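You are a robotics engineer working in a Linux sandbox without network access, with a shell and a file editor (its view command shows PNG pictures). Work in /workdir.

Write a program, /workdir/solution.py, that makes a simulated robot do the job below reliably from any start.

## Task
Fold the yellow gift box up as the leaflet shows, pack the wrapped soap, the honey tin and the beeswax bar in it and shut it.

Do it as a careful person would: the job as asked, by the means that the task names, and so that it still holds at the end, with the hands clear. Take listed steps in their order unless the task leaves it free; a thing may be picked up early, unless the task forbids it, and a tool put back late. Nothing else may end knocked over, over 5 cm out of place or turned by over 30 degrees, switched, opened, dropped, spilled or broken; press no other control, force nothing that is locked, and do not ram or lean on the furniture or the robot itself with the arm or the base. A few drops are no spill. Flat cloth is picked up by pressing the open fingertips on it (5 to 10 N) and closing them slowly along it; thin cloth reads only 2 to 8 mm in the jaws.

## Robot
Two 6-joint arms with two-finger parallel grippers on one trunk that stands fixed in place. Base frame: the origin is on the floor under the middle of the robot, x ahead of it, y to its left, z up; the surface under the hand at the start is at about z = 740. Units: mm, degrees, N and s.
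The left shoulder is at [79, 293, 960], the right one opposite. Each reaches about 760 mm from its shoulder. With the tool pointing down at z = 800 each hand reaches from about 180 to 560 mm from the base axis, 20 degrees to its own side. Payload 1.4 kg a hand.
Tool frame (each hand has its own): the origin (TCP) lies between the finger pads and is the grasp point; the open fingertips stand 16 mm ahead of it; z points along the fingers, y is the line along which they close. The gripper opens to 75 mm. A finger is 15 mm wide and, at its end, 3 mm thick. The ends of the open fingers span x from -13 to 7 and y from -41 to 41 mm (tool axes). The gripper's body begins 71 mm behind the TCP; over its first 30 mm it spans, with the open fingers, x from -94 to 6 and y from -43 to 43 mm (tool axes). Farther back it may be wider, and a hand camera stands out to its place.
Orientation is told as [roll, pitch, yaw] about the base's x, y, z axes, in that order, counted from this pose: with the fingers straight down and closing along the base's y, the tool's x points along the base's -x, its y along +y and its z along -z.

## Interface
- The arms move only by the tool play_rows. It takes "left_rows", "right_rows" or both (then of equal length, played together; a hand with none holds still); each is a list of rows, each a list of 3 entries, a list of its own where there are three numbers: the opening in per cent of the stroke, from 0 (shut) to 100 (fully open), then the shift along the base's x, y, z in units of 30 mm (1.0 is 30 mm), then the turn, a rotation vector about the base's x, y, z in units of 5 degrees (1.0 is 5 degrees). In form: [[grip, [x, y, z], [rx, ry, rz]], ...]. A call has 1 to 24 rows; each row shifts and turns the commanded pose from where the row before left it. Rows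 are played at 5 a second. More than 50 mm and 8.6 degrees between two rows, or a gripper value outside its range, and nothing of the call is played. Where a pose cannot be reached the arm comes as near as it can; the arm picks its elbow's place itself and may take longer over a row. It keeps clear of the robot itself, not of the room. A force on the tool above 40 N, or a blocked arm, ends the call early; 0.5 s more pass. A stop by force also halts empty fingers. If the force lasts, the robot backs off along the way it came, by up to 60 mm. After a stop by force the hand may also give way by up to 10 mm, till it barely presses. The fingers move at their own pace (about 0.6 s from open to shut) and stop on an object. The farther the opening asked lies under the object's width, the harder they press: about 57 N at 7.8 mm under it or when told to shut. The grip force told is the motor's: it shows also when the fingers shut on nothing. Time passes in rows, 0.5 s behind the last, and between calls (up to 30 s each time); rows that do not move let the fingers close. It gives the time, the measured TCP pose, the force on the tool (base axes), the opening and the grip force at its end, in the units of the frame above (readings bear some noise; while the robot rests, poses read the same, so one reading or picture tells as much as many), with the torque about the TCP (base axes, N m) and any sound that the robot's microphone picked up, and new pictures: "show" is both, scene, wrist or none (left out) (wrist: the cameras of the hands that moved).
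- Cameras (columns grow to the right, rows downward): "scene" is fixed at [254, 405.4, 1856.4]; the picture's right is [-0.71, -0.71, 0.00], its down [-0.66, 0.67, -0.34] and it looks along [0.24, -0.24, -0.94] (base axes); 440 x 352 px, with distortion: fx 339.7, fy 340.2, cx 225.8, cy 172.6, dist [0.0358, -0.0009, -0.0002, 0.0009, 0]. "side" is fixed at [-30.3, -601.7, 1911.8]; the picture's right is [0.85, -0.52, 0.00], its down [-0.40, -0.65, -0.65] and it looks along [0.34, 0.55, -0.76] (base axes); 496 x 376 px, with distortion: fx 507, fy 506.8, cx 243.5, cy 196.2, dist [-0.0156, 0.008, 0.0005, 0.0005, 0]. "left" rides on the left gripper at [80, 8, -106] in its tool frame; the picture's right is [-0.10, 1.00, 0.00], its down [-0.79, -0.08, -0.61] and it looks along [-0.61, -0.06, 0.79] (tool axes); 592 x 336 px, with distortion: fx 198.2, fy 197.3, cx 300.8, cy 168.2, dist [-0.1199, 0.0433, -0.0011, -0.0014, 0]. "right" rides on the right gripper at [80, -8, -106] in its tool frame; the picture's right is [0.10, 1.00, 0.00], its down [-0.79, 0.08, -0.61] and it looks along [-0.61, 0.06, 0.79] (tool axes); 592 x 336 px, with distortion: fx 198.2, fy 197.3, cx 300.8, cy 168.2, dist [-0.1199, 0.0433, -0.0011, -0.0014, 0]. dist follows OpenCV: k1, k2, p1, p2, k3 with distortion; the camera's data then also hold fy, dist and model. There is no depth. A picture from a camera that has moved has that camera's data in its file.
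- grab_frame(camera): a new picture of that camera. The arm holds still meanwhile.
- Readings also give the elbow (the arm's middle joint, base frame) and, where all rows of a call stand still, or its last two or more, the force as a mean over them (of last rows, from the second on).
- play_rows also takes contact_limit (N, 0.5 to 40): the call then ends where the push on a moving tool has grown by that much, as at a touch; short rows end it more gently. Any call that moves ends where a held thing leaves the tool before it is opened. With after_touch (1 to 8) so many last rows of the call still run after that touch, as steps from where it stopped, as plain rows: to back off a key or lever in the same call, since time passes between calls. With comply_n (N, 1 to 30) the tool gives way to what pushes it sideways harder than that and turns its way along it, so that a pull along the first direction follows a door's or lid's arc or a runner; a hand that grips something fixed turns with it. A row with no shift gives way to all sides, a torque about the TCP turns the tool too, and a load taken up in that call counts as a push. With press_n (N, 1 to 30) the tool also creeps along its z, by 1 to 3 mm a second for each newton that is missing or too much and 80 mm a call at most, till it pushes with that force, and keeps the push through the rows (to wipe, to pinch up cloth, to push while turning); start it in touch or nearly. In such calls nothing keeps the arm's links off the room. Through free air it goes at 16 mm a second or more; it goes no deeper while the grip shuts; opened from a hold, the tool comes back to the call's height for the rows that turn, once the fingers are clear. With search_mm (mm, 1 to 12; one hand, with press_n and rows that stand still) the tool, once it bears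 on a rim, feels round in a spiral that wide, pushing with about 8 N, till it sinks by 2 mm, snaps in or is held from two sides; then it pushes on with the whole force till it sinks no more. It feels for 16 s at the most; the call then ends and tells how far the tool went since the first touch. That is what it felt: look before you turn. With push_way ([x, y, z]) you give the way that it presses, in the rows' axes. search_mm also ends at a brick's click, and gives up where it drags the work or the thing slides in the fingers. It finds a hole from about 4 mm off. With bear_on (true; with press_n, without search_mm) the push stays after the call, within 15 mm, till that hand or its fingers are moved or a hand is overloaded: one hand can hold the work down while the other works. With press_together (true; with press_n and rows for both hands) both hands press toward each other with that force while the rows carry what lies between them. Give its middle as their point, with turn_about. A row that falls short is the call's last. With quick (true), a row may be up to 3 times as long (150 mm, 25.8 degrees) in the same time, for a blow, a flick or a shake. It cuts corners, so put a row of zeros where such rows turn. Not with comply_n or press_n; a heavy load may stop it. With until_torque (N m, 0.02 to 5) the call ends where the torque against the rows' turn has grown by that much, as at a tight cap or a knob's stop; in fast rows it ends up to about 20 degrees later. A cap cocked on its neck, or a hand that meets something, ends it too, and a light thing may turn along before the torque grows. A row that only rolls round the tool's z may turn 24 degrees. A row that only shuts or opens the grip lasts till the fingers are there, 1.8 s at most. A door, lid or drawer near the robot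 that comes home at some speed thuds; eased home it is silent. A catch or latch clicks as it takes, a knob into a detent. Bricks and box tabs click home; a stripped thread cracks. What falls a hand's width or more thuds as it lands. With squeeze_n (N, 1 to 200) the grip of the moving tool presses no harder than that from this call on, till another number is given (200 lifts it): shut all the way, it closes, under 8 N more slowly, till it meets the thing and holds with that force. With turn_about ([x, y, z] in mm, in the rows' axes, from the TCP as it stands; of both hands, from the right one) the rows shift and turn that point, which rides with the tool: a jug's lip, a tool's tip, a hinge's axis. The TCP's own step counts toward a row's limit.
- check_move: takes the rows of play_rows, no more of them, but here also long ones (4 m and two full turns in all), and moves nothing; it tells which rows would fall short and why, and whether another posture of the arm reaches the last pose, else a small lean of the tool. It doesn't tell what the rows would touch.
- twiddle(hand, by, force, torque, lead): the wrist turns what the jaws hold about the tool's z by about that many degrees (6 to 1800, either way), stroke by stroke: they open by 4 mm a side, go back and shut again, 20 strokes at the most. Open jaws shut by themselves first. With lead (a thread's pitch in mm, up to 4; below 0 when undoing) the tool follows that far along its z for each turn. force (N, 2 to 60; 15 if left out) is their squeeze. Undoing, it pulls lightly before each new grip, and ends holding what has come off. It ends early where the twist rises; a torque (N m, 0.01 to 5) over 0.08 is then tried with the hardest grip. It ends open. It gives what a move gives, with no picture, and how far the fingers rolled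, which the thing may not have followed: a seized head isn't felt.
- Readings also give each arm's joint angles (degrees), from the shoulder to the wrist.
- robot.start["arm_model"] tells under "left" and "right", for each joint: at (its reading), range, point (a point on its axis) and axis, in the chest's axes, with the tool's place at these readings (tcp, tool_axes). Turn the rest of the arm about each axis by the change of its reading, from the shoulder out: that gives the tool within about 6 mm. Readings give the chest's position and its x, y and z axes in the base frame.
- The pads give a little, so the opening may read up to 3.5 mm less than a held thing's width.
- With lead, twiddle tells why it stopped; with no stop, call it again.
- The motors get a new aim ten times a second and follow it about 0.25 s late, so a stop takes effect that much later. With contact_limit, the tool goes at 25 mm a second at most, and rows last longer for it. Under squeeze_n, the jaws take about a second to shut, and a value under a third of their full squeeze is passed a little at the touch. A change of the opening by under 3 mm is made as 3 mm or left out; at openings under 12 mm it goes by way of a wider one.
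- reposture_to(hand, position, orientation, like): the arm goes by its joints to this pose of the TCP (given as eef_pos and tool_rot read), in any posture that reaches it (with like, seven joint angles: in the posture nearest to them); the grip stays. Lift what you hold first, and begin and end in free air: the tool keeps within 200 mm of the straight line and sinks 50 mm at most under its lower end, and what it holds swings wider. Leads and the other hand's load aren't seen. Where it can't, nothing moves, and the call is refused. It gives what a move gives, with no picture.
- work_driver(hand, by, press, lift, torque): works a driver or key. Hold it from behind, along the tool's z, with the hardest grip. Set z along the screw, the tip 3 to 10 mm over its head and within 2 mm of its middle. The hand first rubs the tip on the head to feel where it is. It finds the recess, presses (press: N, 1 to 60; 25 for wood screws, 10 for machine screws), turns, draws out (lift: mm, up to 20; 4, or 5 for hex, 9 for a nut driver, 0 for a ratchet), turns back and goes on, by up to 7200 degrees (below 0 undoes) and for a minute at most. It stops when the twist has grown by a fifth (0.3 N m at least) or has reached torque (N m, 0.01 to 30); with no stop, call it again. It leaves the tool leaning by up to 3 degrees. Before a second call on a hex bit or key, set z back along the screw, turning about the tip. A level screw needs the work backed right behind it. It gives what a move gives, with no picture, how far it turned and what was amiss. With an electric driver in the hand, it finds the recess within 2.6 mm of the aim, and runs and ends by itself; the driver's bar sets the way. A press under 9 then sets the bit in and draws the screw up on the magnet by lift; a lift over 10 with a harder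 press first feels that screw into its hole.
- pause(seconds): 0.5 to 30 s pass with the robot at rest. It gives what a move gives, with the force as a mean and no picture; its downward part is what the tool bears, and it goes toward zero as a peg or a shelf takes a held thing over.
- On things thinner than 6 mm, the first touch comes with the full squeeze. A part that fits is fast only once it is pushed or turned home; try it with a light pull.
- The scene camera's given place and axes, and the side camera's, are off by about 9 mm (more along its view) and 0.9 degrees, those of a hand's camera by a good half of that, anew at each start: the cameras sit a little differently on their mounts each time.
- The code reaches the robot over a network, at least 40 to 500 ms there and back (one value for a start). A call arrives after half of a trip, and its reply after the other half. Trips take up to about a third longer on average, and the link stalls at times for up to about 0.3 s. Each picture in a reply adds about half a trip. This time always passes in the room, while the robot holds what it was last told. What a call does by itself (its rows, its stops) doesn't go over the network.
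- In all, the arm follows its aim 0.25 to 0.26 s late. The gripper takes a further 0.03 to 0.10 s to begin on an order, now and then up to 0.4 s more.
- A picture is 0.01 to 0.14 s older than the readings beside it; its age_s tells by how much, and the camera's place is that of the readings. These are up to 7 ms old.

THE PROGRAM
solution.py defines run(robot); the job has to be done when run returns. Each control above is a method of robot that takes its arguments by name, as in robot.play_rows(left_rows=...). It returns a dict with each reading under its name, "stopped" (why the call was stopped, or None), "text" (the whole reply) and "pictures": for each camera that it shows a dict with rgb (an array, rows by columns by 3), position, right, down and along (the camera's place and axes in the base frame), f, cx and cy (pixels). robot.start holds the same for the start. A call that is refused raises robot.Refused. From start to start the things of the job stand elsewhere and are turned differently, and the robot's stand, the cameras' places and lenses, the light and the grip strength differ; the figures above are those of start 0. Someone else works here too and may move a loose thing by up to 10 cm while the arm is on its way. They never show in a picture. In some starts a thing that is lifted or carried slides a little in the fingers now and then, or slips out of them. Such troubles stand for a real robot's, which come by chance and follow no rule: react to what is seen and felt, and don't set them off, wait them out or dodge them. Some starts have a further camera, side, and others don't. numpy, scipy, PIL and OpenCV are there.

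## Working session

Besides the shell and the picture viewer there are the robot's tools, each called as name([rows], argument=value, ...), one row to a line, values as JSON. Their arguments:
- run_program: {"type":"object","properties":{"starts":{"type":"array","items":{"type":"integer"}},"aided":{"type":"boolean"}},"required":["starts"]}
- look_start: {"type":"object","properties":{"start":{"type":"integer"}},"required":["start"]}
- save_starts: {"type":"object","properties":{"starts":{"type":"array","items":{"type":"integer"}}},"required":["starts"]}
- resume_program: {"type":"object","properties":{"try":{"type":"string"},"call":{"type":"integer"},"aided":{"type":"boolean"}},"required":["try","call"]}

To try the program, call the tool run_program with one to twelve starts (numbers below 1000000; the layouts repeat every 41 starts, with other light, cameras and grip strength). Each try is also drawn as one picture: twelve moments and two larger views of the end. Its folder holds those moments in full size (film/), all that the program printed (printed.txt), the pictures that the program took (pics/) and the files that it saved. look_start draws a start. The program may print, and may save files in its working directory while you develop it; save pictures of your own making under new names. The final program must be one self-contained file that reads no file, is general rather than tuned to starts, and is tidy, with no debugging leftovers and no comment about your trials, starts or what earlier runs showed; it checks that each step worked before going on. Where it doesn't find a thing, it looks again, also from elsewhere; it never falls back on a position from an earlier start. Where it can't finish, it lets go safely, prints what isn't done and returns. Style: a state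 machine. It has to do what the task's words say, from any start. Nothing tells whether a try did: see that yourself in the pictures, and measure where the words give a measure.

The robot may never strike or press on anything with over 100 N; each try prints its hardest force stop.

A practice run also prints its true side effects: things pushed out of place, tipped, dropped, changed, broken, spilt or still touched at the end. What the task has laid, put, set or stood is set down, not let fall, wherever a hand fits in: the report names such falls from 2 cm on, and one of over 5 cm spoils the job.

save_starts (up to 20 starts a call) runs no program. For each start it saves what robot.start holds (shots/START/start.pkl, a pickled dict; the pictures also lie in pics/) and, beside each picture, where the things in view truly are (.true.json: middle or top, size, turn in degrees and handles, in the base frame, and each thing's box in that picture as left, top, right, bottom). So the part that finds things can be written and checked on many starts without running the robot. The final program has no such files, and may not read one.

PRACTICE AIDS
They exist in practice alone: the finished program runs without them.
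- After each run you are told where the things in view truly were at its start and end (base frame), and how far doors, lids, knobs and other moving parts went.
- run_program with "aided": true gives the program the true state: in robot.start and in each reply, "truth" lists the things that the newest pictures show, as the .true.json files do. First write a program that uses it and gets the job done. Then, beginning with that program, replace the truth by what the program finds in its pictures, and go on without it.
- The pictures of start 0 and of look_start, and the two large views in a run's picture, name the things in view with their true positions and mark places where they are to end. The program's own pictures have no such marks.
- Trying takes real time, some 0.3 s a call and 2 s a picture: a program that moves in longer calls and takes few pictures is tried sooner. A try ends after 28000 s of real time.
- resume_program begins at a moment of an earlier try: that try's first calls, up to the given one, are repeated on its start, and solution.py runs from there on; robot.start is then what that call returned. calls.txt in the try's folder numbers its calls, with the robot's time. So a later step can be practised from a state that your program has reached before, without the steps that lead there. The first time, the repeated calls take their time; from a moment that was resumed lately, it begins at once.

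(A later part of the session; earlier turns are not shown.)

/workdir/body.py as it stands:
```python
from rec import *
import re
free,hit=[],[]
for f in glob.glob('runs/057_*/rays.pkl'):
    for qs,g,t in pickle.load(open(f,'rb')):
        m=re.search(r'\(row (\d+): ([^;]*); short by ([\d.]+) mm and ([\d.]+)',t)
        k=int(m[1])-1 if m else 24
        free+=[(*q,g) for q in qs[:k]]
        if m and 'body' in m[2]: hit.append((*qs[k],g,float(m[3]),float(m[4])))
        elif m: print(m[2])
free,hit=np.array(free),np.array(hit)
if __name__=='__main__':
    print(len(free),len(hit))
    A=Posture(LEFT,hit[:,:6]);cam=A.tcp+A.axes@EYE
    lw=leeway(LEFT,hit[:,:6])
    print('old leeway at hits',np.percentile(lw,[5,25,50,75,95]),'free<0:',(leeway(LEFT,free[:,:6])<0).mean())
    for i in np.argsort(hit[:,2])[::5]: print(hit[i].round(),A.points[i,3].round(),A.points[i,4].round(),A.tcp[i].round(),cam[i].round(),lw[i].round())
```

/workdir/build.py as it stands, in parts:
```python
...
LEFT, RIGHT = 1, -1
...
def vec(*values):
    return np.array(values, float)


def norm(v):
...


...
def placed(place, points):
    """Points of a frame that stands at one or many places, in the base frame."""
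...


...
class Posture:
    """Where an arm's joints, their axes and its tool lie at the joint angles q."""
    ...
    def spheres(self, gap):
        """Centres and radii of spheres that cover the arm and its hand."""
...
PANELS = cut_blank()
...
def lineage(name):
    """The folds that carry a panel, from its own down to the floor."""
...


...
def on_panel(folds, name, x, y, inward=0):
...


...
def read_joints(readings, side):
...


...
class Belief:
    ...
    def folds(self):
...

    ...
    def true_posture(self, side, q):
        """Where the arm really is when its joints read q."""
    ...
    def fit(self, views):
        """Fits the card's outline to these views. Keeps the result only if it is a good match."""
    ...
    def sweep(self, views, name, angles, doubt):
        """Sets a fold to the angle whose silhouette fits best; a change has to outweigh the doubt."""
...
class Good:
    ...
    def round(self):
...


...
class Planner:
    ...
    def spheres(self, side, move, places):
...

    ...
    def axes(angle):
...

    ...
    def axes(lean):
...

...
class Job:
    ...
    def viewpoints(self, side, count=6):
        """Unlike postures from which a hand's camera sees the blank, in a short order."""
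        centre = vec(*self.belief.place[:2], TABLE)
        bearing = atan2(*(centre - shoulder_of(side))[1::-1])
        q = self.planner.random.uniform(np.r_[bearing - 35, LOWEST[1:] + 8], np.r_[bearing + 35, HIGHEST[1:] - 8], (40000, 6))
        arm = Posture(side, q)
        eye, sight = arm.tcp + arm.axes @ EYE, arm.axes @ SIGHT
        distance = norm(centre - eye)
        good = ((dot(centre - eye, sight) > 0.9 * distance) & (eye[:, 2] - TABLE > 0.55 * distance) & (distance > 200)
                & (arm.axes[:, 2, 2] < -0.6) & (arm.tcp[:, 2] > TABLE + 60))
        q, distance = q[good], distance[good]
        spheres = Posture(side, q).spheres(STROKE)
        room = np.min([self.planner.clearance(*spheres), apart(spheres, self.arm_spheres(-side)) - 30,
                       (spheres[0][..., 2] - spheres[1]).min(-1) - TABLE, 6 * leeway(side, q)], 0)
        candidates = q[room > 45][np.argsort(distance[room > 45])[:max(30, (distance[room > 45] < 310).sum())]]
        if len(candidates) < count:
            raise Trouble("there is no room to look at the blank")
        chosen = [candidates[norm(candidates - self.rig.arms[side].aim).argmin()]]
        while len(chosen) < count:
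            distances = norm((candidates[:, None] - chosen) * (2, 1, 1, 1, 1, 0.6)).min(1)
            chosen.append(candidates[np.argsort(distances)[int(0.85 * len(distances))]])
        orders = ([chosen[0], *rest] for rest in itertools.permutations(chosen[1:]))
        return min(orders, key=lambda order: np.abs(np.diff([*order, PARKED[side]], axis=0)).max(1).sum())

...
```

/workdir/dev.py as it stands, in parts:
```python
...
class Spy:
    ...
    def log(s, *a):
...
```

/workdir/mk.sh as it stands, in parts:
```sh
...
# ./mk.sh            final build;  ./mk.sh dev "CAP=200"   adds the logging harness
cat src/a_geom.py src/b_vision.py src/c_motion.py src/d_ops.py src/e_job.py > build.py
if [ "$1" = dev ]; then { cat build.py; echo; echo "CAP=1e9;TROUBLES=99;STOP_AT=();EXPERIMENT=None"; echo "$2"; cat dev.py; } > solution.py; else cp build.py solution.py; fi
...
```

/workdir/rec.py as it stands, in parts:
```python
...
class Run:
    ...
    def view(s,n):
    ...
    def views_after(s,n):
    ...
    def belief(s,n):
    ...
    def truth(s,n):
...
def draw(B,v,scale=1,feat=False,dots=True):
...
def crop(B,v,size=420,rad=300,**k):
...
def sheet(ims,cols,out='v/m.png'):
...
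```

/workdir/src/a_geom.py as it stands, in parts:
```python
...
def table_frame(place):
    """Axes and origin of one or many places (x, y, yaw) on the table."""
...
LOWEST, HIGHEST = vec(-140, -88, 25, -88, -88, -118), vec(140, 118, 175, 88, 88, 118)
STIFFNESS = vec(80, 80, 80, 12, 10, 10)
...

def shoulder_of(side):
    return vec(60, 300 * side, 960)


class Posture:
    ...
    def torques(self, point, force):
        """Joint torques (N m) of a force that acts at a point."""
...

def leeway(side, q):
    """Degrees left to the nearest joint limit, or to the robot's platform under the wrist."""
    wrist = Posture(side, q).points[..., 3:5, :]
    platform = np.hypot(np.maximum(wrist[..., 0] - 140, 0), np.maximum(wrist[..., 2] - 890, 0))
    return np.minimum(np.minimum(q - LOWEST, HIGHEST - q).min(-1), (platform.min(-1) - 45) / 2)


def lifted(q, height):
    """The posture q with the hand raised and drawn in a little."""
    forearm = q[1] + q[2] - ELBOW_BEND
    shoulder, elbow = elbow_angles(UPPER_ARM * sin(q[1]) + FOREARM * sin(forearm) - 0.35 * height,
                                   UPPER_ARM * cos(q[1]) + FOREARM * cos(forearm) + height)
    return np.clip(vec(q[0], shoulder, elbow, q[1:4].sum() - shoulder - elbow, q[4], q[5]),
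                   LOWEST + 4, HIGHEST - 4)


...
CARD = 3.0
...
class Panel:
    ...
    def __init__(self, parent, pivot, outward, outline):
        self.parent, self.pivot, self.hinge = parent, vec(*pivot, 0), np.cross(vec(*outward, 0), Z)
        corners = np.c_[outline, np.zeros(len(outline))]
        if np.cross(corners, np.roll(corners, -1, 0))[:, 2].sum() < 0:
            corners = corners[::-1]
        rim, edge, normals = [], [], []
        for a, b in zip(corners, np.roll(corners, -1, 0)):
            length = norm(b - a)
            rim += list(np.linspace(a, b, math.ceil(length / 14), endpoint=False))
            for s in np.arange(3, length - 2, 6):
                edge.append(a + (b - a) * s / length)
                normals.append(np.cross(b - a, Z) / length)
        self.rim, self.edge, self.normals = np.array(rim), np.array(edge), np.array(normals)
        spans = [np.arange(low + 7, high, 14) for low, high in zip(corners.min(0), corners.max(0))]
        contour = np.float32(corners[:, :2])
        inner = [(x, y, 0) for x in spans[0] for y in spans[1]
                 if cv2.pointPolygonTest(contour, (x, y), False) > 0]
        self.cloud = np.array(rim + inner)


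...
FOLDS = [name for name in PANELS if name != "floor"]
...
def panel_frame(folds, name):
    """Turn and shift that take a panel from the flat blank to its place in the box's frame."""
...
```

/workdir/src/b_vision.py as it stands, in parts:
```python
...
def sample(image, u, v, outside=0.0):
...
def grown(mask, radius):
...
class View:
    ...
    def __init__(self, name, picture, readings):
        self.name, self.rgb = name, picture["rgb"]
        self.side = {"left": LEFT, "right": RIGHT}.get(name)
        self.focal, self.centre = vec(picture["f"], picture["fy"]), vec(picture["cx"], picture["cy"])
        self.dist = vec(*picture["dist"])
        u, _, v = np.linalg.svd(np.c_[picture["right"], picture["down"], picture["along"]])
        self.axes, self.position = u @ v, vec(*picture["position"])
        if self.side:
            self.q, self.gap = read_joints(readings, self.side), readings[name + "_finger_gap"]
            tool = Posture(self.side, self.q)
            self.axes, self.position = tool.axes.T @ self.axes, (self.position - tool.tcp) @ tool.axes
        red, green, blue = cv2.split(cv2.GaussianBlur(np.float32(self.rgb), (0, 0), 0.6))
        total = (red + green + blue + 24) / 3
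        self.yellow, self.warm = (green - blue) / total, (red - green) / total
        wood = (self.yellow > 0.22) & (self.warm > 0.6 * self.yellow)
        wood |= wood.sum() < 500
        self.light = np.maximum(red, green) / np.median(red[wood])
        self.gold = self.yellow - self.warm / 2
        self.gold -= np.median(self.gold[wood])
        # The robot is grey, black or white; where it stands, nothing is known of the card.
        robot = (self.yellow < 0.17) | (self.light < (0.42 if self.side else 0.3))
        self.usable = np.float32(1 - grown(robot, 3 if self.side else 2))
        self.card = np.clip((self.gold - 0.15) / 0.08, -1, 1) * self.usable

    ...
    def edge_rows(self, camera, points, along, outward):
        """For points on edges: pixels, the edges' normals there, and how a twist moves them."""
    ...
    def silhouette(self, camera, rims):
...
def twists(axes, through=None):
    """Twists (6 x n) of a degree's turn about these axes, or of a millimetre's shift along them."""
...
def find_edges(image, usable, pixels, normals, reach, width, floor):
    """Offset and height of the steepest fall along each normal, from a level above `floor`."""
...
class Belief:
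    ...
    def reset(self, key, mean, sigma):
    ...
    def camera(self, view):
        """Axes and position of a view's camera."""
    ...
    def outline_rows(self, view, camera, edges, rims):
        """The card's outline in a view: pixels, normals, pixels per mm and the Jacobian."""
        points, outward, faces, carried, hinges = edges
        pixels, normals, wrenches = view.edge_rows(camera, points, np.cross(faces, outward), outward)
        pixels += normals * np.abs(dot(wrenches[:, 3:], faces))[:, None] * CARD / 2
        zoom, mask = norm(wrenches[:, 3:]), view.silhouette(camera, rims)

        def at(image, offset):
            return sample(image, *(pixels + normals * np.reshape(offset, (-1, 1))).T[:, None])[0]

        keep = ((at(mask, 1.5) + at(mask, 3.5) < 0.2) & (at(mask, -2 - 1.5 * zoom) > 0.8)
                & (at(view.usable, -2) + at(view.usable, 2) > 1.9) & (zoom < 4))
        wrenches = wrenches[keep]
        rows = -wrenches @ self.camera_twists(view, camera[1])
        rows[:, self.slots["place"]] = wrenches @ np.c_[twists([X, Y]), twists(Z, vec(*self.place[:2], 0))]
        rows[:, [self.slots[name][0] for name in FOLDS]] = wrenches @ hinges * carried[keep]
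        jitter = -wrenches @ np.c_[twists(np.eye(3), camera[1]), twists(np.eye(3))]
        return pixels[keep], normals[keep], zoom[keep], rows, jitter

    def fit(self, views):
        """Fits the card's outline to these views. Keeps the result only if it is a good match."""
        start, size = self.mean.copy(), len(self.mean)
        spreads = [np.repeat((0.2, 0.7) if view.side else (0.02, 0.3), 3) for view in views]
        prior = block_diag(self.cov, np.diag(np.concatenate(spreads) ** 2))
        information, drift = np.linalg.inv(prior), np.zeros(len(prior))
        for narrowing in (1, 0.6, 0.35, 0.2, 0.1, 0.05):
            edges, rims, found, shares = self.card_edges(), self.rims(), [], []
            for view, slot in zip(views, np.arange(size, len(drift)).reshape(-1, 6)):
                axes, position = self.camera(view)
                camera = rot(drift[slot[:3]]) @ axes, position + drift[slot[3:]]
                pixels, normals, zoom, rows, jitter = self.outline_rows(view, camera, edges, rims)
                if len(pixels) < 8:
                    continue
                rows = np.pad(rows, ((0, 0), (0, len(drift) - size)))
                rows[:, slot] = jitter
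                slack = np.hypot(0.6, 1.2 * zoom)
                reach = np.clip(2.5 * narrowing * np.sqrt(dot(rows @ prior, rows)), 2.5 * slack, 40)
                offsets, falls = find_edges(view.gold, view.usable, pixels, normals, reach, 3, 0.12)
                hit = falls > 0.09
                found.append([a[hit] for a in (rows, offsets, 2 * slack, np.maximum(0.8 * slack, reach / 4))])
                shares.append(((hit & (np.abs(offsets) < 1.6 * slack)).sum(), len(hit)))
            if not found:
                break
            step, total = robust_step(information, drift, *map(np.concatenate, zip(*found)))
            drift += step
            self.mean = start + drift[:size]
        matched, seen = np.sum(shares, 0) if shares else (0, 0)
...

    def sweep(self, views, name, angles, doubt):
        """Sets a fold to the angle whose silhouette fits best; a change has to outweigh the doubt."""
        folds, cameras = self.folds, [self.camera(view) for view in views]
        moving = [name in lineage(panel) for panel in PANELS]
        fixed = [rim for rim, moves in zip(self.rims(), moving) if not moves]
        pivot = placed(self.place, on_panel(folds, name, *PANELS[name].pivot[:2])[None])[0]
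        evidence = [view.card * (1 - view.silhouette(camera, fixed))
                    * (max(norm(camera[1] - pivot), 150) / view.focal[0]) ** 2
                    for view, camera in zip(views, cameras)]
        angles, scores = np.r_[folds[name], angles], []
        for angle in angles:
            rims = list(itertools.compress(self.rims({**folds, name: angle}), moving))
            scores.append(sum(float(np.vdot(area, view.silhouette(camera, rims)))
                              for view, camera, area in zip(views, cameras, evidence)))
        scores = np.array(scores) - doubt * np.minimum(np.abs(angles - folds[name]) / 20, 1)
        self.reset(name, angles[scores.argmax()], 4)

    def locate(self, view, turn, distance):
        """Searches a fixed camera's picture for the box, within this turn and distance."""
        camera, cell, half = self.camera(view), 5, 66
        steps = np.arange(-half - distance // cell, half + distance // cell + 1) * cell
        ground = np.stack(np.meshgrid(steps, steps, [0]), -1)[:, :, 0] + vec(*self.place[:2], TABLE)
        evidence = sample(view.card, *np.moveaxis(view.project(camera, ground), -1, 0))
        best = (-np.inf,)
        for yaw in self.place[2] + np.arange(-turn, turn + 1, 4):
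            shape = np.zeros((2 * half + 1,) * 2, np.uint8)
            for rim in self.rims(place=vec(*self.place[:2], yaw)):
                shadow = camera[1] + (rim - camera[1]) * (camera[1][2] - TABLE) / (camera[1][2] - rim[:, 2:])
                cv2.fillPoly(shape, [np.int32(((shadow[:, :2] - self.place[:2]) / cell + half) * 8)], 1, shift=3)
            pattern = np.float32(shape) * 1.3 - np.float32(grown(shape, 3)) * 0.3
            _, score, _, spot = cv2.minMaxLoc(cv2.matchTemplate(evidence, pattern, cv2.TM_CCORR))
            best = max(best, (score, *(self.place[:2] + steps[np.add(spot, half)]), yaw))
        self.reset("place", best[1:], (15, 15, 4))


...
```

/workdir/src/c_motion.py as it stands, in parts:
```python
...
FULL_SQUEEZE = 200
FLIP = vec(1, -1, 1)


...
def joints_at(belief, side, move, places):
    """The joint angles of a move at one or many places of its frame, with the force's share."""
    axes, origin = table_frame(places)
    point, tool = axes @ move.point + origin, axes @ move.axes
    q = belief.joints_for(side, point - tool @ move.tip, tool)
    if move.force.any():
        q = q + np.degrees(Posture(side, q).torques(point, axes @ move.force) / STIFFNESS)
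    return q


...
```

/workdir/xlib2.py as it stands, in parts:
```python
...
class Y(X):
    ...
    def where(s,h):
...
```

```bash
cd /workdir && cat > body3.py <<'E'
from body import *
from scipy.optimize import minimize
def pts(d):
    A=Posture(LEFT,d[:,:6]);return A
Af,Ah=pts(free),pts(hit)
c,r=Af.spheres(0);keep=(c[:,8:,0]-r[8:]).min(1)<225;fr=free[keep];Af=pts(fr)
names='x1 bulge y1 z0 z1 R H cx rtip ztip rmid zmid xmid rbody zbody rcam xcam zcam rw5 rw4 gapk'.split()
p0=vec(150,10,420,816,860,45,967,58,35,0,40,-40,-20,55,-90,35,80,-110,45,45,0.2)
def dist(A,g,p):
    x1,bul,y1,z0,z1,R,H,cx,rtip,ztip,rmid,zmid,xmid,rb,zb,rc,xc,zc,r5,r4,gk=p
    loc=np.array([(0,0,ztip),(xmid,0,zmid),(-44,0,zb),(xc,0,zc)])
    c=np.concatenate([loc@np.swapaxes(A.axes,-1,-2)+A.tcp[:,None],A.points[:,[4,3]]],1)
    rr=vec(rtip,rmid,rb,rc,r5,r4)+gk*g[:,None]*.75*vec(1,1,0,0,0,0)
    d=np.stack([c[...,0]-x1-bul*(1-(c[...,1]/400)**2),np.abs(c[...,1])-y1,np.maximum(z0-c[...,2],c[...,2]-z1)],-1)
    box=norm(np.maximum(d,0))+np.minimum(d.max(-1),0)-rr
    e=np.stack([np.hypot(c[...,0]-cx,c[...,1]-300)-R,np.maximum(z1-c[...,2],c[...,2]-H)],-1)
    cyl=norm(np.maximum(e,0))+np.minimum(e.max(-1),0)-rr
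    return np.concatenate([box,cyl],1)
def loss(p):
    f,h=dist(Af,fr[:,6],p).min(1),dist(Ah,hit[:,6],p).min(1)
    return np.logaddexp(0,-f/3).sum()+3*np.logaddexp(0,h/3).sum()+1e-3*((p-p0)**2).sum()
sc=np.r_[np.ones(20),.02]
o=minimize(lambda u:loss(p0+u*sc),0*p0,method='L-BFGS-B',options=dict(eps=.3,maxiter=60));p=p0+o.x*sc
print(dict(zip(names,p.round(2).tolist())),o.fun)
h=dist(Ah,hit[:,6],p);f=dist(Af,fr[:,6],p).min(1)
print(np.percentile(h.min(1),[0,10,50,90,97,100]),(f<0).sum(),np.percentile(f,[0,.5,1,2]),collections.Counter(h.argmin(1).tolist()))
for i in np.argsort(-h.min(1))[:8]: print(h[i].min().round(),h[i].argmin(),hit[i].round(),Ah.tcp[i].round())
E
time python3 body3.py
```

```text
{'x1': 155.2, 'bulge': -0.22, 'y1': 418.58, 'z0': 817.87, 'z1': 843.19, 'R': 51.26, 'H': 982.85, 'cx': 58.29, 'rtip': 27.56, 'ztip': -8.33, 'rmid': 63.45, 'zmid': -24.67, 'xmid': -19.99, 'rbody': 82.0, 'zbody': -65.49, 'rcam': 31.65, 'xcam': 82.04, 'zcam': -118.48, 'rw5': 45.06, 'rw4': 44.67, 'gapk': -0.03} 789.4681783752206
[-33.2 -16.6  -5.    3.8   8.5  15.2] 156 [-28.6  -5.6  -1.8   3.4] Counter({1: 99, 2: 63, 3: 22, 9: 17, 8: 9, 7: 9, 4: 7})
15.0 7 [-33.  -4. 131.  85.  31.  16. 100.   4.   1.] [166. 320. 958.]
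14.0 1 [-58.   8. 139. -12. -47. -77.   0.   4.   2.] [185. -81. 892.]
12.0 2 [ 56. -17. 161.   6. -18. -68.   0.   5.   1.] [208. 495. 831.]
10.0 3 [ 50.  -1. 158.  -5.  54.  -8.   0.  14.   2.] [ 85. 545. 852.]
9.0 3 [-46.  13. 142.  47.  48.  52. 100.   6.   1.] [222. 276. 834.]
9.0 2 [-35.  18. 142.  64.  51. -37. 100.   3.   2.] [230. 360. 913.]
8.0 1 [-41.  29. 111.  76.   1.  25. 100.   5.   1.] [186. 172. 872.]
8.0 1 [-68. -15. 154.  -8.  -2. -36.   0.   4.   5.] [195.  16. 881.]
real	0m32.285s
user	0m29.118s
sys	0m0.135s
```

```bash
cd /workdir
python3 - <<'E'
s=open('src/a_geom.py').read()
a=s.index('def leeway');b=s.index('def lifted')
s=s[:a]+'''def leeway(side, q):
    """Degrees left to the nearest joint limit, or half the millimetres to the robot's own body."""
    arm = Posture(side, q)
    hand = GUARDS @ np.swapaxes(arm.axes, -1, -2) + arm.tcp[..., None, :]
    x, y, z = np.moveaxis(np.concatenate([hand, arm.points[..., 3:5, :]], -2), -1, 0)
    deck = norm(np.maximum(np.stack([x - 155, np.abs(y) - 419, np.abs(z - 830) - 13], -1), 0))
    mount = norm(np.maximum(np.stack([np.hypot(x - 58, np.abs(y) - 300) - 51, np.abs(z - 913) - 70], -1), 0))
    room = (np.minimum(deck, mount) - GUARD_RADII).min(-1)
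    return np.minimum(np.minimum(q - LOWEST, HIGHEST - q).min(-1), room / 2)


'''+s[b:]
s=s.replace('''

def shoulder_of''','''
# The robot keeps these spheres round the hand, and two round the wrist, off its deck and arm mounts.
GUARDS, GUARD_RADII = np.array([(-20, 0, -25), (-44, 0, -65), (82, 0, -118)], float), vec(77, 95, 45, 57, 57)


def shoulder_of''',1)
open('src/a_geom.py','w').write(s)
s=open('src/c_motion.py').read()
s=s.replace('''        q = q + np.degrees(Posture(side, q).torques(point, axes @ move.force) / STIFFNESS)
    return q
''','''        arm = Posture(side, q)
        give = np.degrees(arm.torques(point, axes @ move.force) / STIFFNESS)
        q = q + give * np.minimum(1, MOST_GIVE / norm(Posture(side, q + give).tcp - arm.tcp))[..., None]
    return q
''').replace('''FLIP = vec(1, -1, 1)
''','''MOST_GIVE = 118     # an arm that is aimed much farther beyond a contact counts as blocked
FLIP = vec(1, -1, 1)
''')
open('src/c_motion.py','w').write(s)
E
cat > d9.py <<'E'
from body import *
print(np.percentile(leeway(LEFT,hit[:,:6]),[50,90,97,100]),(leeway(LEFT,free[:,:6])<0).mean())
for q in ([-23,18,150,18,-8,-74],[-26,5,150,25,-1,-89],[-25,-5,154,32,1,-62],[41,0,141,42,1,40],[-9,-60,153,57,-3,-84],[-50,-9,159,-10,22,-5]): print(leeway(LEFT,vec(*q)).round(1),end=' ')
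E
python3 d9.py; cut -c1-190 runs/056_start25/log.txt | sed -n 6,40p; sed -n '/carry/,+6p' runs/056_start25/trace.txt | cut -c1-150 | head -20;  cut -c1-190 runs/056_start2/log.txt | sed -n 6,60p
```

```text
[-9.2 -4.9 -2.6  0.6] 0.03693762035362082
-8.8 -4.9 -14.3 -8.8 -8.5 -7.9  45  58.0 CREASE_FRONT  at [469. 155.  32.]  | true 
 45  58.0   begin left grip_flat [0]
 48  64.9   look [1] dplace [ 5.2 -1.2  0.1] 
 49  68.0   carry left flat [[395.0, 107.0, 1.0], [440.0, 180.0, -30.0]]
 54  74.8   fit FAILED ['scene', 'side', 'left'] 81/633 chi 4
 54  74.8   fit FAILED ['scene', 'side', 'left'] 107/575 chi 13
 54  74.8   look [1] dplace [ 5.1 -1.1 -0.6] F -0/0
 54  74.8 CREASE_FRONT  at [453. 167.  16.]  | true 
 54  74.8   begin left crease_front [34, 1, 35, 24]
 57  78.6   look [1] dplace [ 5.  -1.1 -0.6] 
 68 102.1   look [1] dplace [ 4.  -0.6 -0.5] F 10/10
 68 102.1 RAISE_FRONT  at [451. 166.  17.]  | true F10
 69 108.5   begin right press [33, 75, 22]
 72 112.5   look [-1] dplace [ 4.5 -0.6 -0.4] 
 73 116.5 TROUBLE a move was cut short: stopped in row 12 (right hand): the arm was blocked; the commanded pose is now the measured one ['raise_front', 'hold', 'follow', 'follow', 'flush', '
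 82 127.0   fit FAILED ['scene', 'side', 'left', 'right'] 0/664 chi 0
 82 127.0   fit FAILED ['scene', 'side', 'left', 'right'] 0/587 chi 0
 82 127.0   fit FAILED ['scene', 'side', 'left', 'right'] 0/233 chi 0
 82 127.0 ROLL_WALL -1 at [452. 166.  17.]  | true F10
 82 127.0   begin right grip_front [50, -30, 1]
 85 136.3   fit FAILED ['scene', 'right'] 0/361 chi 0
 85 136.3   fit FAILED ['scene', 'right'] 0/195 chi 0
 85 136.3   fit FAILED ['scene', 'right'] 127/250 chi 13
 85 136.3 TROUBLE the box does not look as expected ['roll_wall', 'station', 'bring', 'hold', 'f', 'begin', 'f', 'look']
 93 144.3   fit FAILED ['scene', 'side', 'left', 'right'] 0/667 chi 0
 93 144.3   fit FAILED ['scene', 'side', 'left', 'right'] 87/429 chi 21
 93 144.3   fit FAILED ['scene', 'side', 'left', 'right'] 139/582 chi 7
 93 144.3 FOLD_EARS -1 at [452. 166.  17.]  | true F12
 93 144.3   begin left grip_front [50, -30, 1]
 96 153.1   fit FAILED ['scene', 'left'] 6/310 chi 1
 96 153.1   fit FAILED ['scene', 'left'] 16/274 chi 1
 96 153.1   fit FAILED ['scene', 'left'] 61/251 chi 3
 96 153.1 TROUBLE the box does not look as expected ['fold_ears', 'side_station', 'station', 'bring', 'hold', 'f', 'begin', 'f', 'look']
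 49  68.0   carry left flat [[395.0, 107.0, 1.0], [440.0, 180.0, -30.0]]
 50  72.6  play_ L20      g74.7/9.6  box[448. 167.  17.] t0 
 51  74.8  play_ L8       g75.1/9.6  box[448. 168.  17.] t0 
 54  74.8   fit FAILED ['scene', 'side', 'left'] 81/633 chi 4
 54  74.8   fit FAILED ['scene', 'side', 'left'] 107/575 chi 13
 54  74.8   look [1] dplace [ 5.1 -1.1 -0.6] F -0/0
 54  74.8 CREASE_FRONT  at [453. 167.  16.]  | true 
 46  62.2 CREASE_FRONT  at [484. 293.  12.]  | true 
 46  62.2   begin left grip_flat [0]
 49  68.5   look [1] dplace [-1.7 -5.1 -0.6] 
 50  71.6   carry left flat [[482.0, 266.0, -4.0], [480.0, 240.0, -20.0]]
 55  77.3   fit FAILED ['scene', 'side', 'left'] 84/550 chi 12
 55  77.3   look [1] dplace [-3.2 -4.7 -0.2] F -1/0
 55  77.3 CREASE_FRONT  at [481. 258.   7.]  | true 
 55  77.3   begin left crease_front [34, 1, 35, 24]
 58  81.5   look [1] dplace [-3.2 -4.7 -0.1] 
 68 103.8   look [1] dplace [-3.2 -4.1  0. ] F 5/10
 68 103.8 CREASE_FRONT  at [479. 258.   7.]  | true F10
 68 103.8   begin left crease_front [34, 1, 35, 28]
 71 106.6   look [1] dplace [-3.1 -3.9  0. ] 
 81 129.4   look [1] dplace [-3.1 -4.  -0. ] F 5/10
 81 129.4 CREASE_FRONT  at [478. 258.   7.]  | true F10
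 81 129.4   begin left crease_front [34, 1, 35, 28]
 84 132.1   look [1] dplace [-3.  -3.9 -0. ] 
 96 156.5   look [1] dplace [-2.7 -3.9 -0.2] F 5/11
 96 156.5 CREASE_FRONT  at [477. 258.   7.]  | true F11
 96 156.5   begin left crease_front [34, 1, 35, 28]
 99 159.2   look [1] dplace [-2.6 -3.9 -0.2] F 6/11
111 184.3   look [1] dplace [-2.6 -3.3 -0.3] F 6/11
111 184.3 RAISE_FRONT  at [475. 258.   7.]  | true F11
112 190.9   begin right press [33, 75, 22]
115 195.5   look [-1] dplace [-2.1 -3.1 -0.3] F 5/11
116 199.5 TROUBLE a move was cut short: stopped in row 12 (right hand): the arm was blocked; the commanded pose is now the measured one ['raise_front', 'hold', 'follow', 'follow', 'flush', '
125 210.3   look [1, -1] dplace [-2.6 -4.  -0.4] F 4/11 Rfe 5/0 Lfe 1/0 Ro 1/0 Ri -1/-0 Lo 0/0 Rbe 2/0 B 0/0 Li -0/-0 Lbe -1/0 Lid 1/-0 Lw 1/0 Rw 1/0
125 210.3 CREASE_FRONT  at [475. 257.   7.]  | true F11
133 215.8   look [1, -1] dplace [-2.6 -4.  -0.5] F 4/11 Rfe 5/0 Lfe 1/0 Ro 1/0 Ri -1/-0 Lo 0/0 Rbe 2/0 B 0/0 Li 0/-0 Lbe -2/0 Lid 1/-0 Lw 1/0 Rw 0/0
```

```bash
cd /workdir && cat > d8.py <<'E'
from rec import *
R=Run('056_start2');B=R.belief(68);V=R.views_after(65)
print([v.name for v in V],B.folds['front'],[ (k,B[k].round(1)) for k in B.slots if not isinstance(k,str) or k in('scene','side')])
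B=R.belief(65);print(B.folds['front'],B.place)
for sub in ([0],[1],[2],[0,1,2]):
    B=R.belief(65);B.fit([V[i] for i in sub]);print(sub,B.folds['front'],np.sqrt(B.cov[B.slots['front'][0],B.slots['front'][0]]),B.match)
B=R.belief(65);B.sweep(V,'front',np.arange(0,125,6),250);print(B.folds['front']);B.fit(V);print(B.folds['front'])
sheet([draw(B,V[2],1.5),crop(B,V[0],500,220),crop(B,V[1],500,220)],3)
for st in (2,8,13,19,25,30):
    R=Run('056_start%d'%st)
    for n,name,a,r in R.recs:
        if name=='pause' and a['seconds']==3 and r['left_finger_gap']>50 and n<100:
            B=R.belief(n);A=B.true_posture(LEFT,read_joints(r,LEFT));print(st,n,r['left_finger_gap'],[(A.tcp+A.axes@vec(0,s*r['left_finger_gap']/2,16))[2]-740 for s in(-1,1)],R.truth(n)[1]['front'])
E
python3 d8.py
```

```text
['scene', 'side', 'left'] 5.312982920858055 [('scene', array([ 0.6,  0.6,  0. , -1. ,  6.7,  6.9])), ('side', array([-0. ,  0.3,  0. ,  1.1,  0. , -0.6])), ((1, 'offset'), array([-0.6, -0.2, -0.1,  3.2,  0.7, -1.5])), ((1, 'sag'), array([0. , 0.1, 0. , 0.6, 1.4, 0. ])), ((1, 'base'), array([ 0. , -0.9, -0. ,  9.8, -2.7, -5.3])), ((1, 'mount'), array([-0.2, -0.3, -0.4, -8.9,  7.1,  0.8])), ((-1, 'offset'), array([ 0. , -0.7,  0.3,  2.4, -0.7,  0.3])), ((-1, 'sag'), array([0. , 0.1, 0. , 0.3, 1.4, 0. ])), ((-1, 'base'), array([ 0.3, -0.8, -0. ,  5.8, -1.1, -6. ])), ((-1, 'mount'), array([ 0.6,  0.6,  1.5, -9.8,  0.8, -0.4]))]
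11.120000000000001 [480.8 258.3   6.9]
[0] 5.335219494471722 4.112391522623028 (np.int64(244), np.int64(246), np.float64(1.1483993931175858))
[1] 4.438947567887828 1.7281489025814807 (np.int64(99), np.int64(174), np.float64(1.789639635982882))
[2] 9.703112599134291 2.546791784504509 (np.int64(90), np.int64(90), np.float64(1.2621639230878057))
[0, 1, 2] 5.708979337323933 1.2169380083174672 (np.int64(430), np.int64(511), np.float64(2.9942618947200983))
6.0
5.312982920858055
2 64 63.8 [np.float64(33.66701155691078), np.float64(1.3913194701394787)] 32.6
2 77 57.8 [np.float64(26.65251460765296), np.float64(-2.085804124661081)] 6.8
2 92 63.8 [np.float64(32.8729435765224), np.float64(0.5040140577526699)] 32.6
8 54 64.0 [np.float64(37.851236050715215), np.float64(4.847416694403819)] 33.3
8 81 64.0 [np.float64(35.630081425258936), np.float64(3.033351153947592)] 32.5
13 71 65.1 [np.float64(3.043758999579609), np.float64(44.291453062943106)] 41.9
19 56 68.0 [np.float64(39.945436241571656), np.float64(-2.267213848223946)] 41.0
25 64 64.0 [np.float64(37.03851949972034), np.float64(4.616563647995122)] 32.5
30 56 64.6 [np.float64(35.152008771684336), np.float64(2.2224571971319165)] 33.0
```

View /workdir/v/m.png

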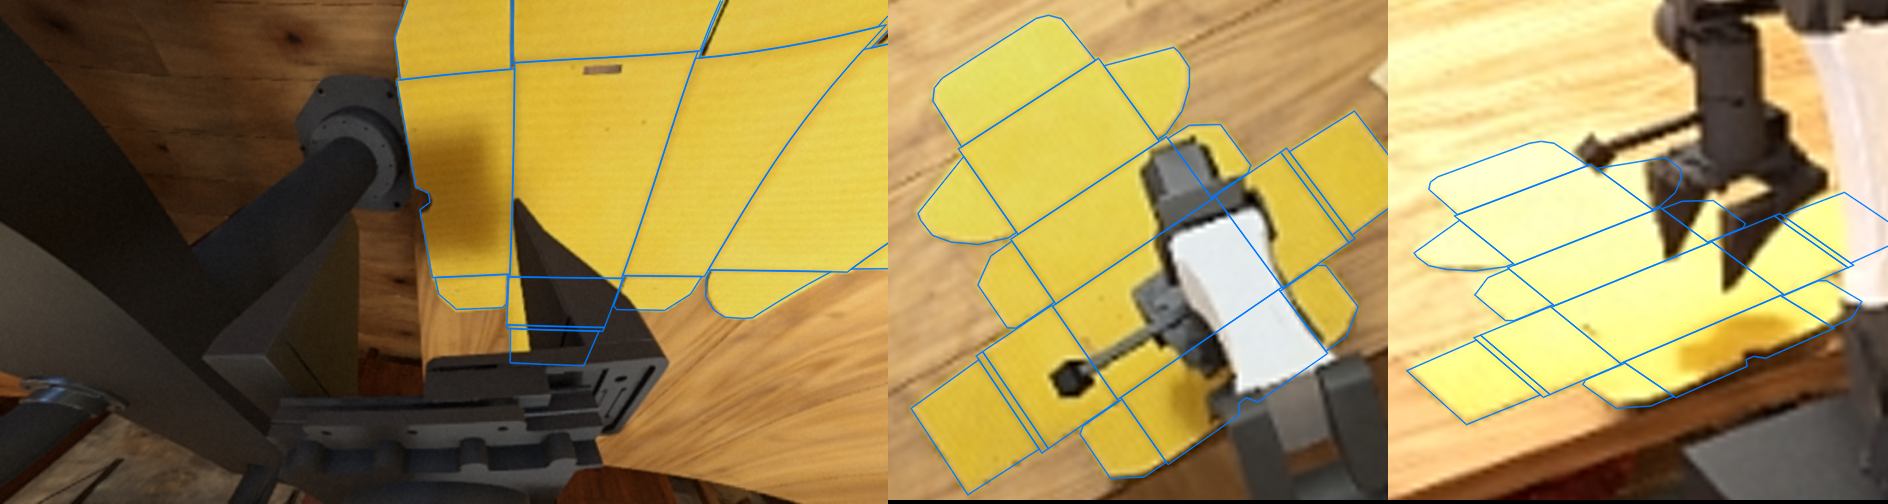

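```bash
cd /workdir && python3 - <<'E'
s=open('src/b_vision.py').read()
s=s.replace('''        jitter = -wrenches @ np.c_[twists(np.eye(3), camera[1]), twists(np.eye(3))]
        return pixels[keep], normals[keep], zoom[keep], rows, jitter''','''        jitter = -wrenches @ np.c_[twists(np.eye(3), camera[1]), twists(np.eye(3))]
        return pixels[keep], normals[keep], zoom[keep], rows, np.c_[jitter, np.ones(len(jitter))]''')
s=s.replace('''        spreads = [np.repeat((0.2, 0.7) if view.side else (0.02, 0.3), 3) for view in views]
''','''        # Each view has its own small error of turn, of shift, and of how far bright edges bloom.
        spreads = [np.repeat((0.2, 0.7, 0.3) if view.side else (0.02, 0.3, 0.4), (3, 3, 1)) for view in views]
''').replace("np.arange(size, len(drift)).reshape(-1, 6)","np.arange(size, len(drift)).reshape(-1, 7)").replace("position + drift[slot[3:]]","position + drift[slot[3:6]]")
s=s.replace('''                offsets, falls = find_edges(view.gold, view.usable, pixels, normals, reach, 3, 0.12)
''','''                pixels += drift[slot[6]] * normals
                offsets, falls = find_edges(view.gold, view.usable, pixels, normals, reach, 3, 0.12)
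''')
open('src/b_vision.py','w').write(s)
E
cat > d8.py <<'E'
from rec import *
R=Run('056_start2');V=R.views_after(65)
for sub in ([0],[1],[2],[0,1,2]):
    B=R.belief(65);B.fit([V[i] for i in sub]);print(sub,B.folds['front'],B.match)
R=Run('056_start30')
for l in R.looks:
    if l.get('check'): print(l['n'],l['check'],end=';')
n=122;B=R.belief(n);V=R.views_after(n);print(B.folds['right front ear'],[v.name for v in V])
import inspect
src=open('src/b_vision.py').read()
def scores(self, views, name, angles):
        folds, cameras = self.folds, [self.camera(view) for view in views]
        moving = [name in lineage(panel) for panel in PANELS]
        fixed = [rim for rim, moves in zip(self.rims(), moving) if not moves]
        pivot = placed(self.place, on_panel(folds, name, *PANELS[name].pivot[:2])[None])[0]
        evidence = [view.card * (1 - view.silhouette(camera, fixed))* (max(norm(camera[1] - pivot), 150) / view.focal[0]) ** 2 for view, camera in zip(views, cameras)]
        for angle in angles:
            rims = list(itertools.compress(self.rims({**folds, name: angle}), moving))
            print(angle,[round(float(np.vdot(area, view.silhouette(camera, rims)))) for view, camera, area in zip(views, cameras, evidence)],end='; ')
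        print()
scores(B,V,'right front ear',range(-45,100,15))
ims=[draw(B,V[2],1),crop(B,V[0],336,220),crop(B,V[1],336,220)]
n=135;B=R.belief(n);V=R.views_after(n);scores(B,V,'right back ear',range(-45,100,15));scores(B,V,'back',range(40,75,5))
sheet(ims+[draw(B,V[2],1),crop(B,V[0],336,220),crop(B,V[1],336,220)],3)
E
python3 d8.py
```

```text
[0] 5.173651973521683 (np.int64(244), np.int64(246), np.float64(1.2046936628247202))
[1] 4.238073102245555 (np.int64(97), np.int64(172), np.float64(1.715980672078134))
[2] 9.74334239452579 (np.int64(90), np.int64(90), np.float64(1.2374605712873512))
[0, 1, 2] 5.610037020721917 (np.int64(430), np.int64(511), np.float64(3.025999805902861))
57 ['front'];74 ['front'];101 ['back'];122 ['right front ear'];135 ['right back ear'];151 ['right outer'];75.0 ['scene', 'side', 'right']
-45 [-53, 705, -727]; -30 [145, 945, -21]; -15 [-43, 407, -214]; 0 [0, 0, 0]; 15 [0, 0, 0]; 30 [0, 0, 0]; 45 [0, 0, 0]; 60 [0, 0, 0]; 75 [0, 0, 0]; 90 [0, 0, 0]; 
-45 [-614, 0, -2489]; -30 [-1092, 0, -2775]; -15 [-1270, 0, -2897]; 0 [-1272, 0, -2836]; 15 [-1054, 0, -2640]; 30 [-643, 0, -2285]; 45 [-264, 0, -1628]; 60 [188, 0, -660]; 75 [487, 0, -30]; 90 [109, 0, -30]; 
40 [39079, 27492, 28969]; 45 [40467, 30002, 32287]; 50 [42670, 32689, 36210]; 55 [44205, 33579, 38927]; 60 [41021, 30485, 37881]; 65 [36985, 26469, 36200]; 70 [32740, 22051, 34512]; 
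```

View /workdir/v/m.png

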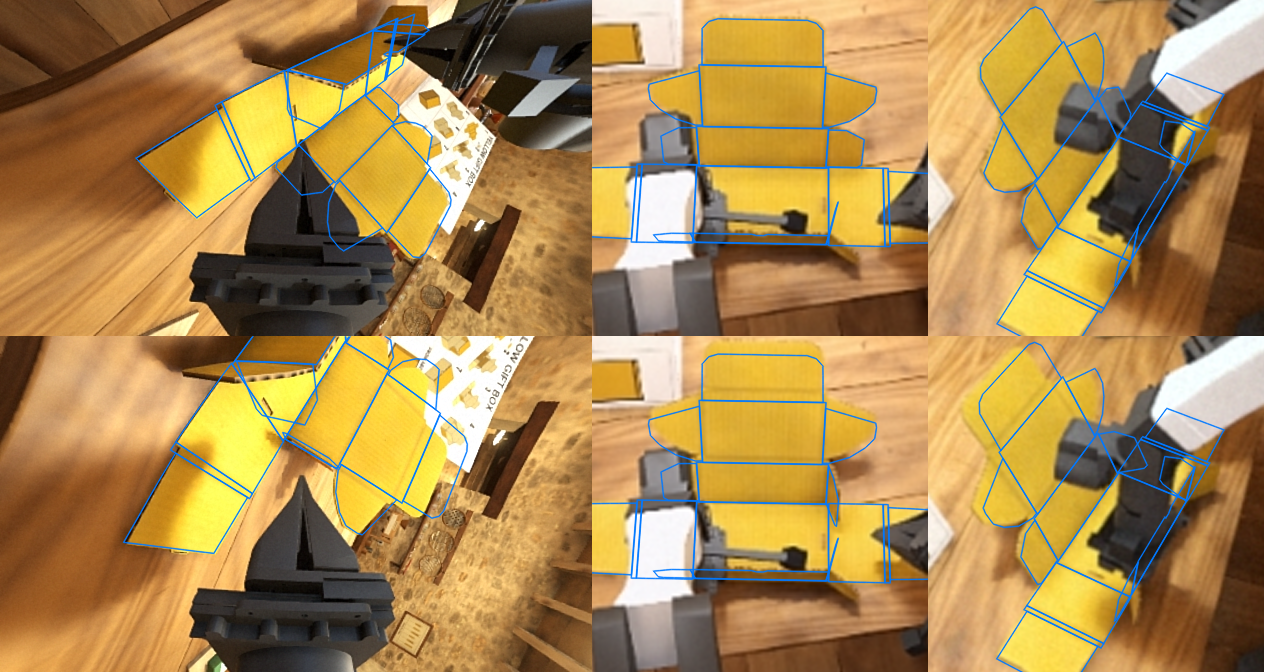

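```bash
cd /workdir && python3 - <<'E'
s=open('src/a_geom.py').read()
s=s.replace('''        spans = [np.arange(low + 7, high, 14) for low, high in zip(corners.min(0), corners.max(0))]
        contour = np.float32(corners[:, :2])
        inner = [(x, y, 0) for x in spans[0] for y in spans[1]
                 if cv2.pointPolygonTest(contour, (x, y), False) > 0]
        self.cloud = np.array(rim + inner)
''','''        self.bounds = ConvexHull(corners[:, :2]).equations
        spans = [np.arange(low + 7, high, 14) for low, high in zip(corners.min(0)[:2], corners.max(0)[:2])]
        grid = np.array(list(itertools.product(*spans, [0]))).reshape(-1, 3)
        self.cloud = np.vstack([self.rim, grid[self.covers(grid)]])

    def covers(self, points):
        return (points[:, :2] @ self.bounds[:, :2].T + self.bounds[:, 2]).max(1) < 0
''')
s+='''

def hidden(folds, eye, points):
    """Which points the card hides from an eye, all in the box's frame."""
    result = np.zeros(len(points), bool)
    for name, panel in PANELS.items():
        axes, shift = panel_frame(folds, name)
        start, ends = (eye - shift) @ axes, (points - shift) @ axes
        beyond = ends[:, 2] * np.sign(start[2]) < -CARD
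        share = start[2] / np.where(beyond, start[2] - ends[:, 2], 1)
        result |= beyond & panel.covers(start + (ends - start) * share[:, None])
    return result
'''
open('src/a_geom.py','w').write(s)
s=open('src/b_vision.py').read()
a=s.index('    def sweep(');b=s.index('    def locate(')
s=s[:a]+'''    def contour_score(self, view, camera, folds, name):
        """The length (mm) of a panel's visible edges that show in the shading, less those that do not."""
        panel, (axes, shift) = PANELS[name], panel_frame(folds, name)
        box_axes, origin = table_frame(self.place)
        points = panel.edge @ axes.T + shift
        shown = ~hidden(folds, (camera[1] - origin) @ box_axes, points)
        shown &= np.abs((panel.edge - panel.pivot) @ np.cross(panel.hinge, Z)) > CARD
        outward = panel.normals @ axes.T @ box_axes.T
        pixels, normals, _ = view.edge_rows(camera, placed(self.place, points),
                                            np.cross(box_axes @ axes[:, 2], outward), outward)
        u, v = np.moveaxis(pixels[:, None] + np.linspace(-1, 1, 7)[:, None] * normals[:, None] * (3 if view.side else 1.5), -1, 0)
        shown &= sample(view.coloured, u, v).min(1) > 0.9
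        return 6 * (np.clip(np.ptp(sample(view.shade, u, v), axis=1) / 0.07 - 1.5, -1, 1) * shown).sum()

    def sweep(self, views, name, angles, doubt):
        """Sets a fold to the angle that fits the views best; a change has to outweigh the doubt (mm2)."""
        folds, cameras = self.folds, [self.camera(view) for view in views]
        moving = [name in lineage(panel) for panel in PANELS]
        fixed = [rim for rim, moves in zip(self.rims(), moving) if not moves]
        pivot = placed(self.place, on_panel(folds, name, *PANELS[name].pivot[:2])[None])[0]
        evidence = [view.card * (1 - view.silhouette(camera, fixed))
                    * (max(norm(camera[1] - pivot), 150) / view.focal[0]) ** 2
                    for view, camera in zip(views, cameras)]
        angles, scores = np.r_[folds[name], angles], []
        for angle in angles:
            shape = {**folds, name: angle}
            rims = list(itertools.compress(self.rims(shape), moving))
            scores.append(sum(float(np.vdot(area, view.silhouette(camera, rims)))
                              + 5 * self.contour_score(view, camera, shape, name)
                              for view, camera, area in zip(views, cameras, evidence)))
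        scores = np.array(scores) - doubt * np.minimum(np.abs(angles - folds[name]) / 20, 1)
        self.reset(name, angles[scores.argmax()], 4)

'''+s[b:]
s=s.replace('''        self.card = np.clip(''','''        self.coloured = np.float32(1 - grown(self.yellow < 0.17, 1))
        self.shade = np.log(total)
        self.card = np.clip(''')
open('src/b_vision.py','w').write(s)
E
cat > sw.py <<'E'
from rec import *
def scores(self, views, name, angles):
        folds, cameras = self.folds, [self.camera(view) for view in views]
        moving = [name in lineage(panel) for panel in PANELS]
        fixed = [rim for rim, moves in zip(self.rims(), moving) if not moves]
        pivot = placed(self.place, on_panel(folds, name, *PANELS[name].pivot[:2])[None])[0]
        evidence = [view.card * (1 - view.silhouette(camera, fixed))* (max(norm(camera[1] - pivot), 150) / view.focal[0]) ** 2 for view, camera in zip(views, cameras)]
        angles=list(angles);print(name.ljust(16),''.join('%6d'%a for a in angles))
        A=[];C=[]
        for angle in angles:
            sh={**folds, name: angle};rims = list(itertools.compress(self.rims(sh), moving))
            A.append([float(np.vdot(area, view.silhouette(camera, rims))) for view, camera, area in zip(views, cameras, evidence)])
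            C.append([5*self.contour_score(v,c,sh,name) for v,c in zip(views,cameras)])
        print('  area          ',''.join('%6d'%a for a in np.sum(A,1)-np.sum(A,1).max()))
        for k,v in enumerate(views): print('  line',v.name.ljust(9),''.join('%6d'%a[k] for a in C))
def withtruth(R,n):
    B=R.belief(n);p,F=R.truth(n)
    for k in FOLDS: B.reset(k,F[k],1)
    V=R.views_after(n);B.fit(V);return B,V,F
if __name__=='__main__':
    R=Run('056_start30')
    for n,names in ((122,['right front ear','right back ear','left front ear']),(135,['right back ear']),(151,['right back ear','right outer'])):
        B,V,F=withtruth(R,n)
        for k in names: print(n,F[k],end=' ');scores(B,V,k,range(-40,101,8))
    t=time.time();B.sweep(V,'right back ear',np.arange(-42,125,6),250);print(time.time()-t)
E
python3 sw.py
```

```text
122 -32.6 right front ear     -40   -32   -24   -16    -8     0     8    16    24    32    40    48    56    64    72    80    88    96
  area             -514     0  -554  -965 -1144 -1085 -1085 -1085 -1085 -1085 -1085 -1085 -1085 -1085 -1085 -1085 -1085 -1085
  line scene        643   660   622   288  -121  -179  -346  -511  -516  -532  -590  -605  -560  -510  -453  -130  -249  -240
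  line side         397   440   324    57    67    61   233   148   140   123   168    76    70    10   -55   -20     0    15
  line right        343   660   361   -69   -40  -172  -418  -533  -529  -591  -620  -607  -466  -268  -138   -93  -163  -276
122 0.1 right back ear      -40   -32   -24   -16    -8     0     8    16    24    32    40    48    56    64    72    80    88    96
  area            -1098  -851  -640  -313   -98     0   -40  -137  -293  -639  -939 -1190 -1483 -1725 -1955 -2148 -2427 -2572
  line scene       -290  -294  -253    84   336   432   438   171   -30  -202  -439  -586  -595  -601  -586  -493  -283  -286
  line side           0     0     0     0     0     0     0     0     0     0     0     0     0     0     0     0     0     0
  line right        198   264   267   255   270   270   247   161    83    -1    19   -11    38   214   -60  -293  -348  -288
122 -32.5 left front ear      -40   -32   -24   -16    -8     0     8    16    24    32    40    48    56    64    72    80    88    96
  area            -1032     0  -132 -1025 -1684 -2001 -2143 -2147 -2147 -2147 -2147 -2147 -2149 -2198 -2233 -2259 -2286 -2282
  line scene          0     0     0     0     0     0     0     0     0     0     0     0     0     0     0     0     0     0
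  line side          83   463   470    98   414   334    78   -82  -115  -103   -71  -107  -165  -240  -163   -49   -48     1
  line right        300   570    91   -32   -26  -176   280    83   -11    38    49    99    51   -83  -122  -127   -49   -72
135 72.9 right back ear      -40   -32   -24   -16    -8     0     8    16    24    32    40    48    56    64    72    80    88    96
  area            -3515 -3831 -4180 -4386 -4384 -4369 -4211 -3937 -3632 -3232 -2699 -2105 -1368  -524   -26     0  -254  -436
  line scene         -9    -9    -2   -53  -258  -386  -437  -422  -356  -343  -265  -187  -118   443   635   316   129   -81
  line side           0     0     0     0     0     0     0     0     0     0     0     0     0     0     0     0     0     0
  line right       -218  -189  -241  -240  -241  -137  -194  -176  -270    -2    60   154   242   614   648   -14  -182  -152
151 72.9 right back ear      -40   -32   -24   -16    -8     0     8    16    24    32    40    48    56    64    72    80    88    96
  area            -3087 -3349 -3549 -3557 -3565 -3461 -3255 -2992 -2506 -2155 -1523  -785  -528  -297   -26     0  -230  -416
  line scene        -53    17    45   -61  -196  -221  -192  -184  -177  -186  -186  -180  -129   384   454   113   131   147
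  line side           0     0     0     0     0     0     0     0     0     0     0     0     0     0     0     0     0     0
  line right        158   140   116   125   123    88   116   104    61    24   352   461   229   660   660   186    19    -3
151 34.5 right outer         -40   -32   -24   -16    -8     0     8    16    24    32    40    48    56    64    72    80    88    96
  area           -23495-23036-21786-20140-18616-16467-13367 -9320 -5000     0 -1621 -4360 -6031 -7806-10021-12203-14103-15363
  line scene       -502  -402  -266  -365  -266  -232  -197  -207  -122  -213  -116  -295  -255  -258  -276   105  -237  -121
  line side         276    24   -43   -26    10    91   -17   -18    88   132    95   120   118    69    25    13    42    -6
  line right         78    61   155   429   598   426   422   492   681   697   782  -272  -202  -183  -324  -145  -142  -415
0.14409613609313965
```

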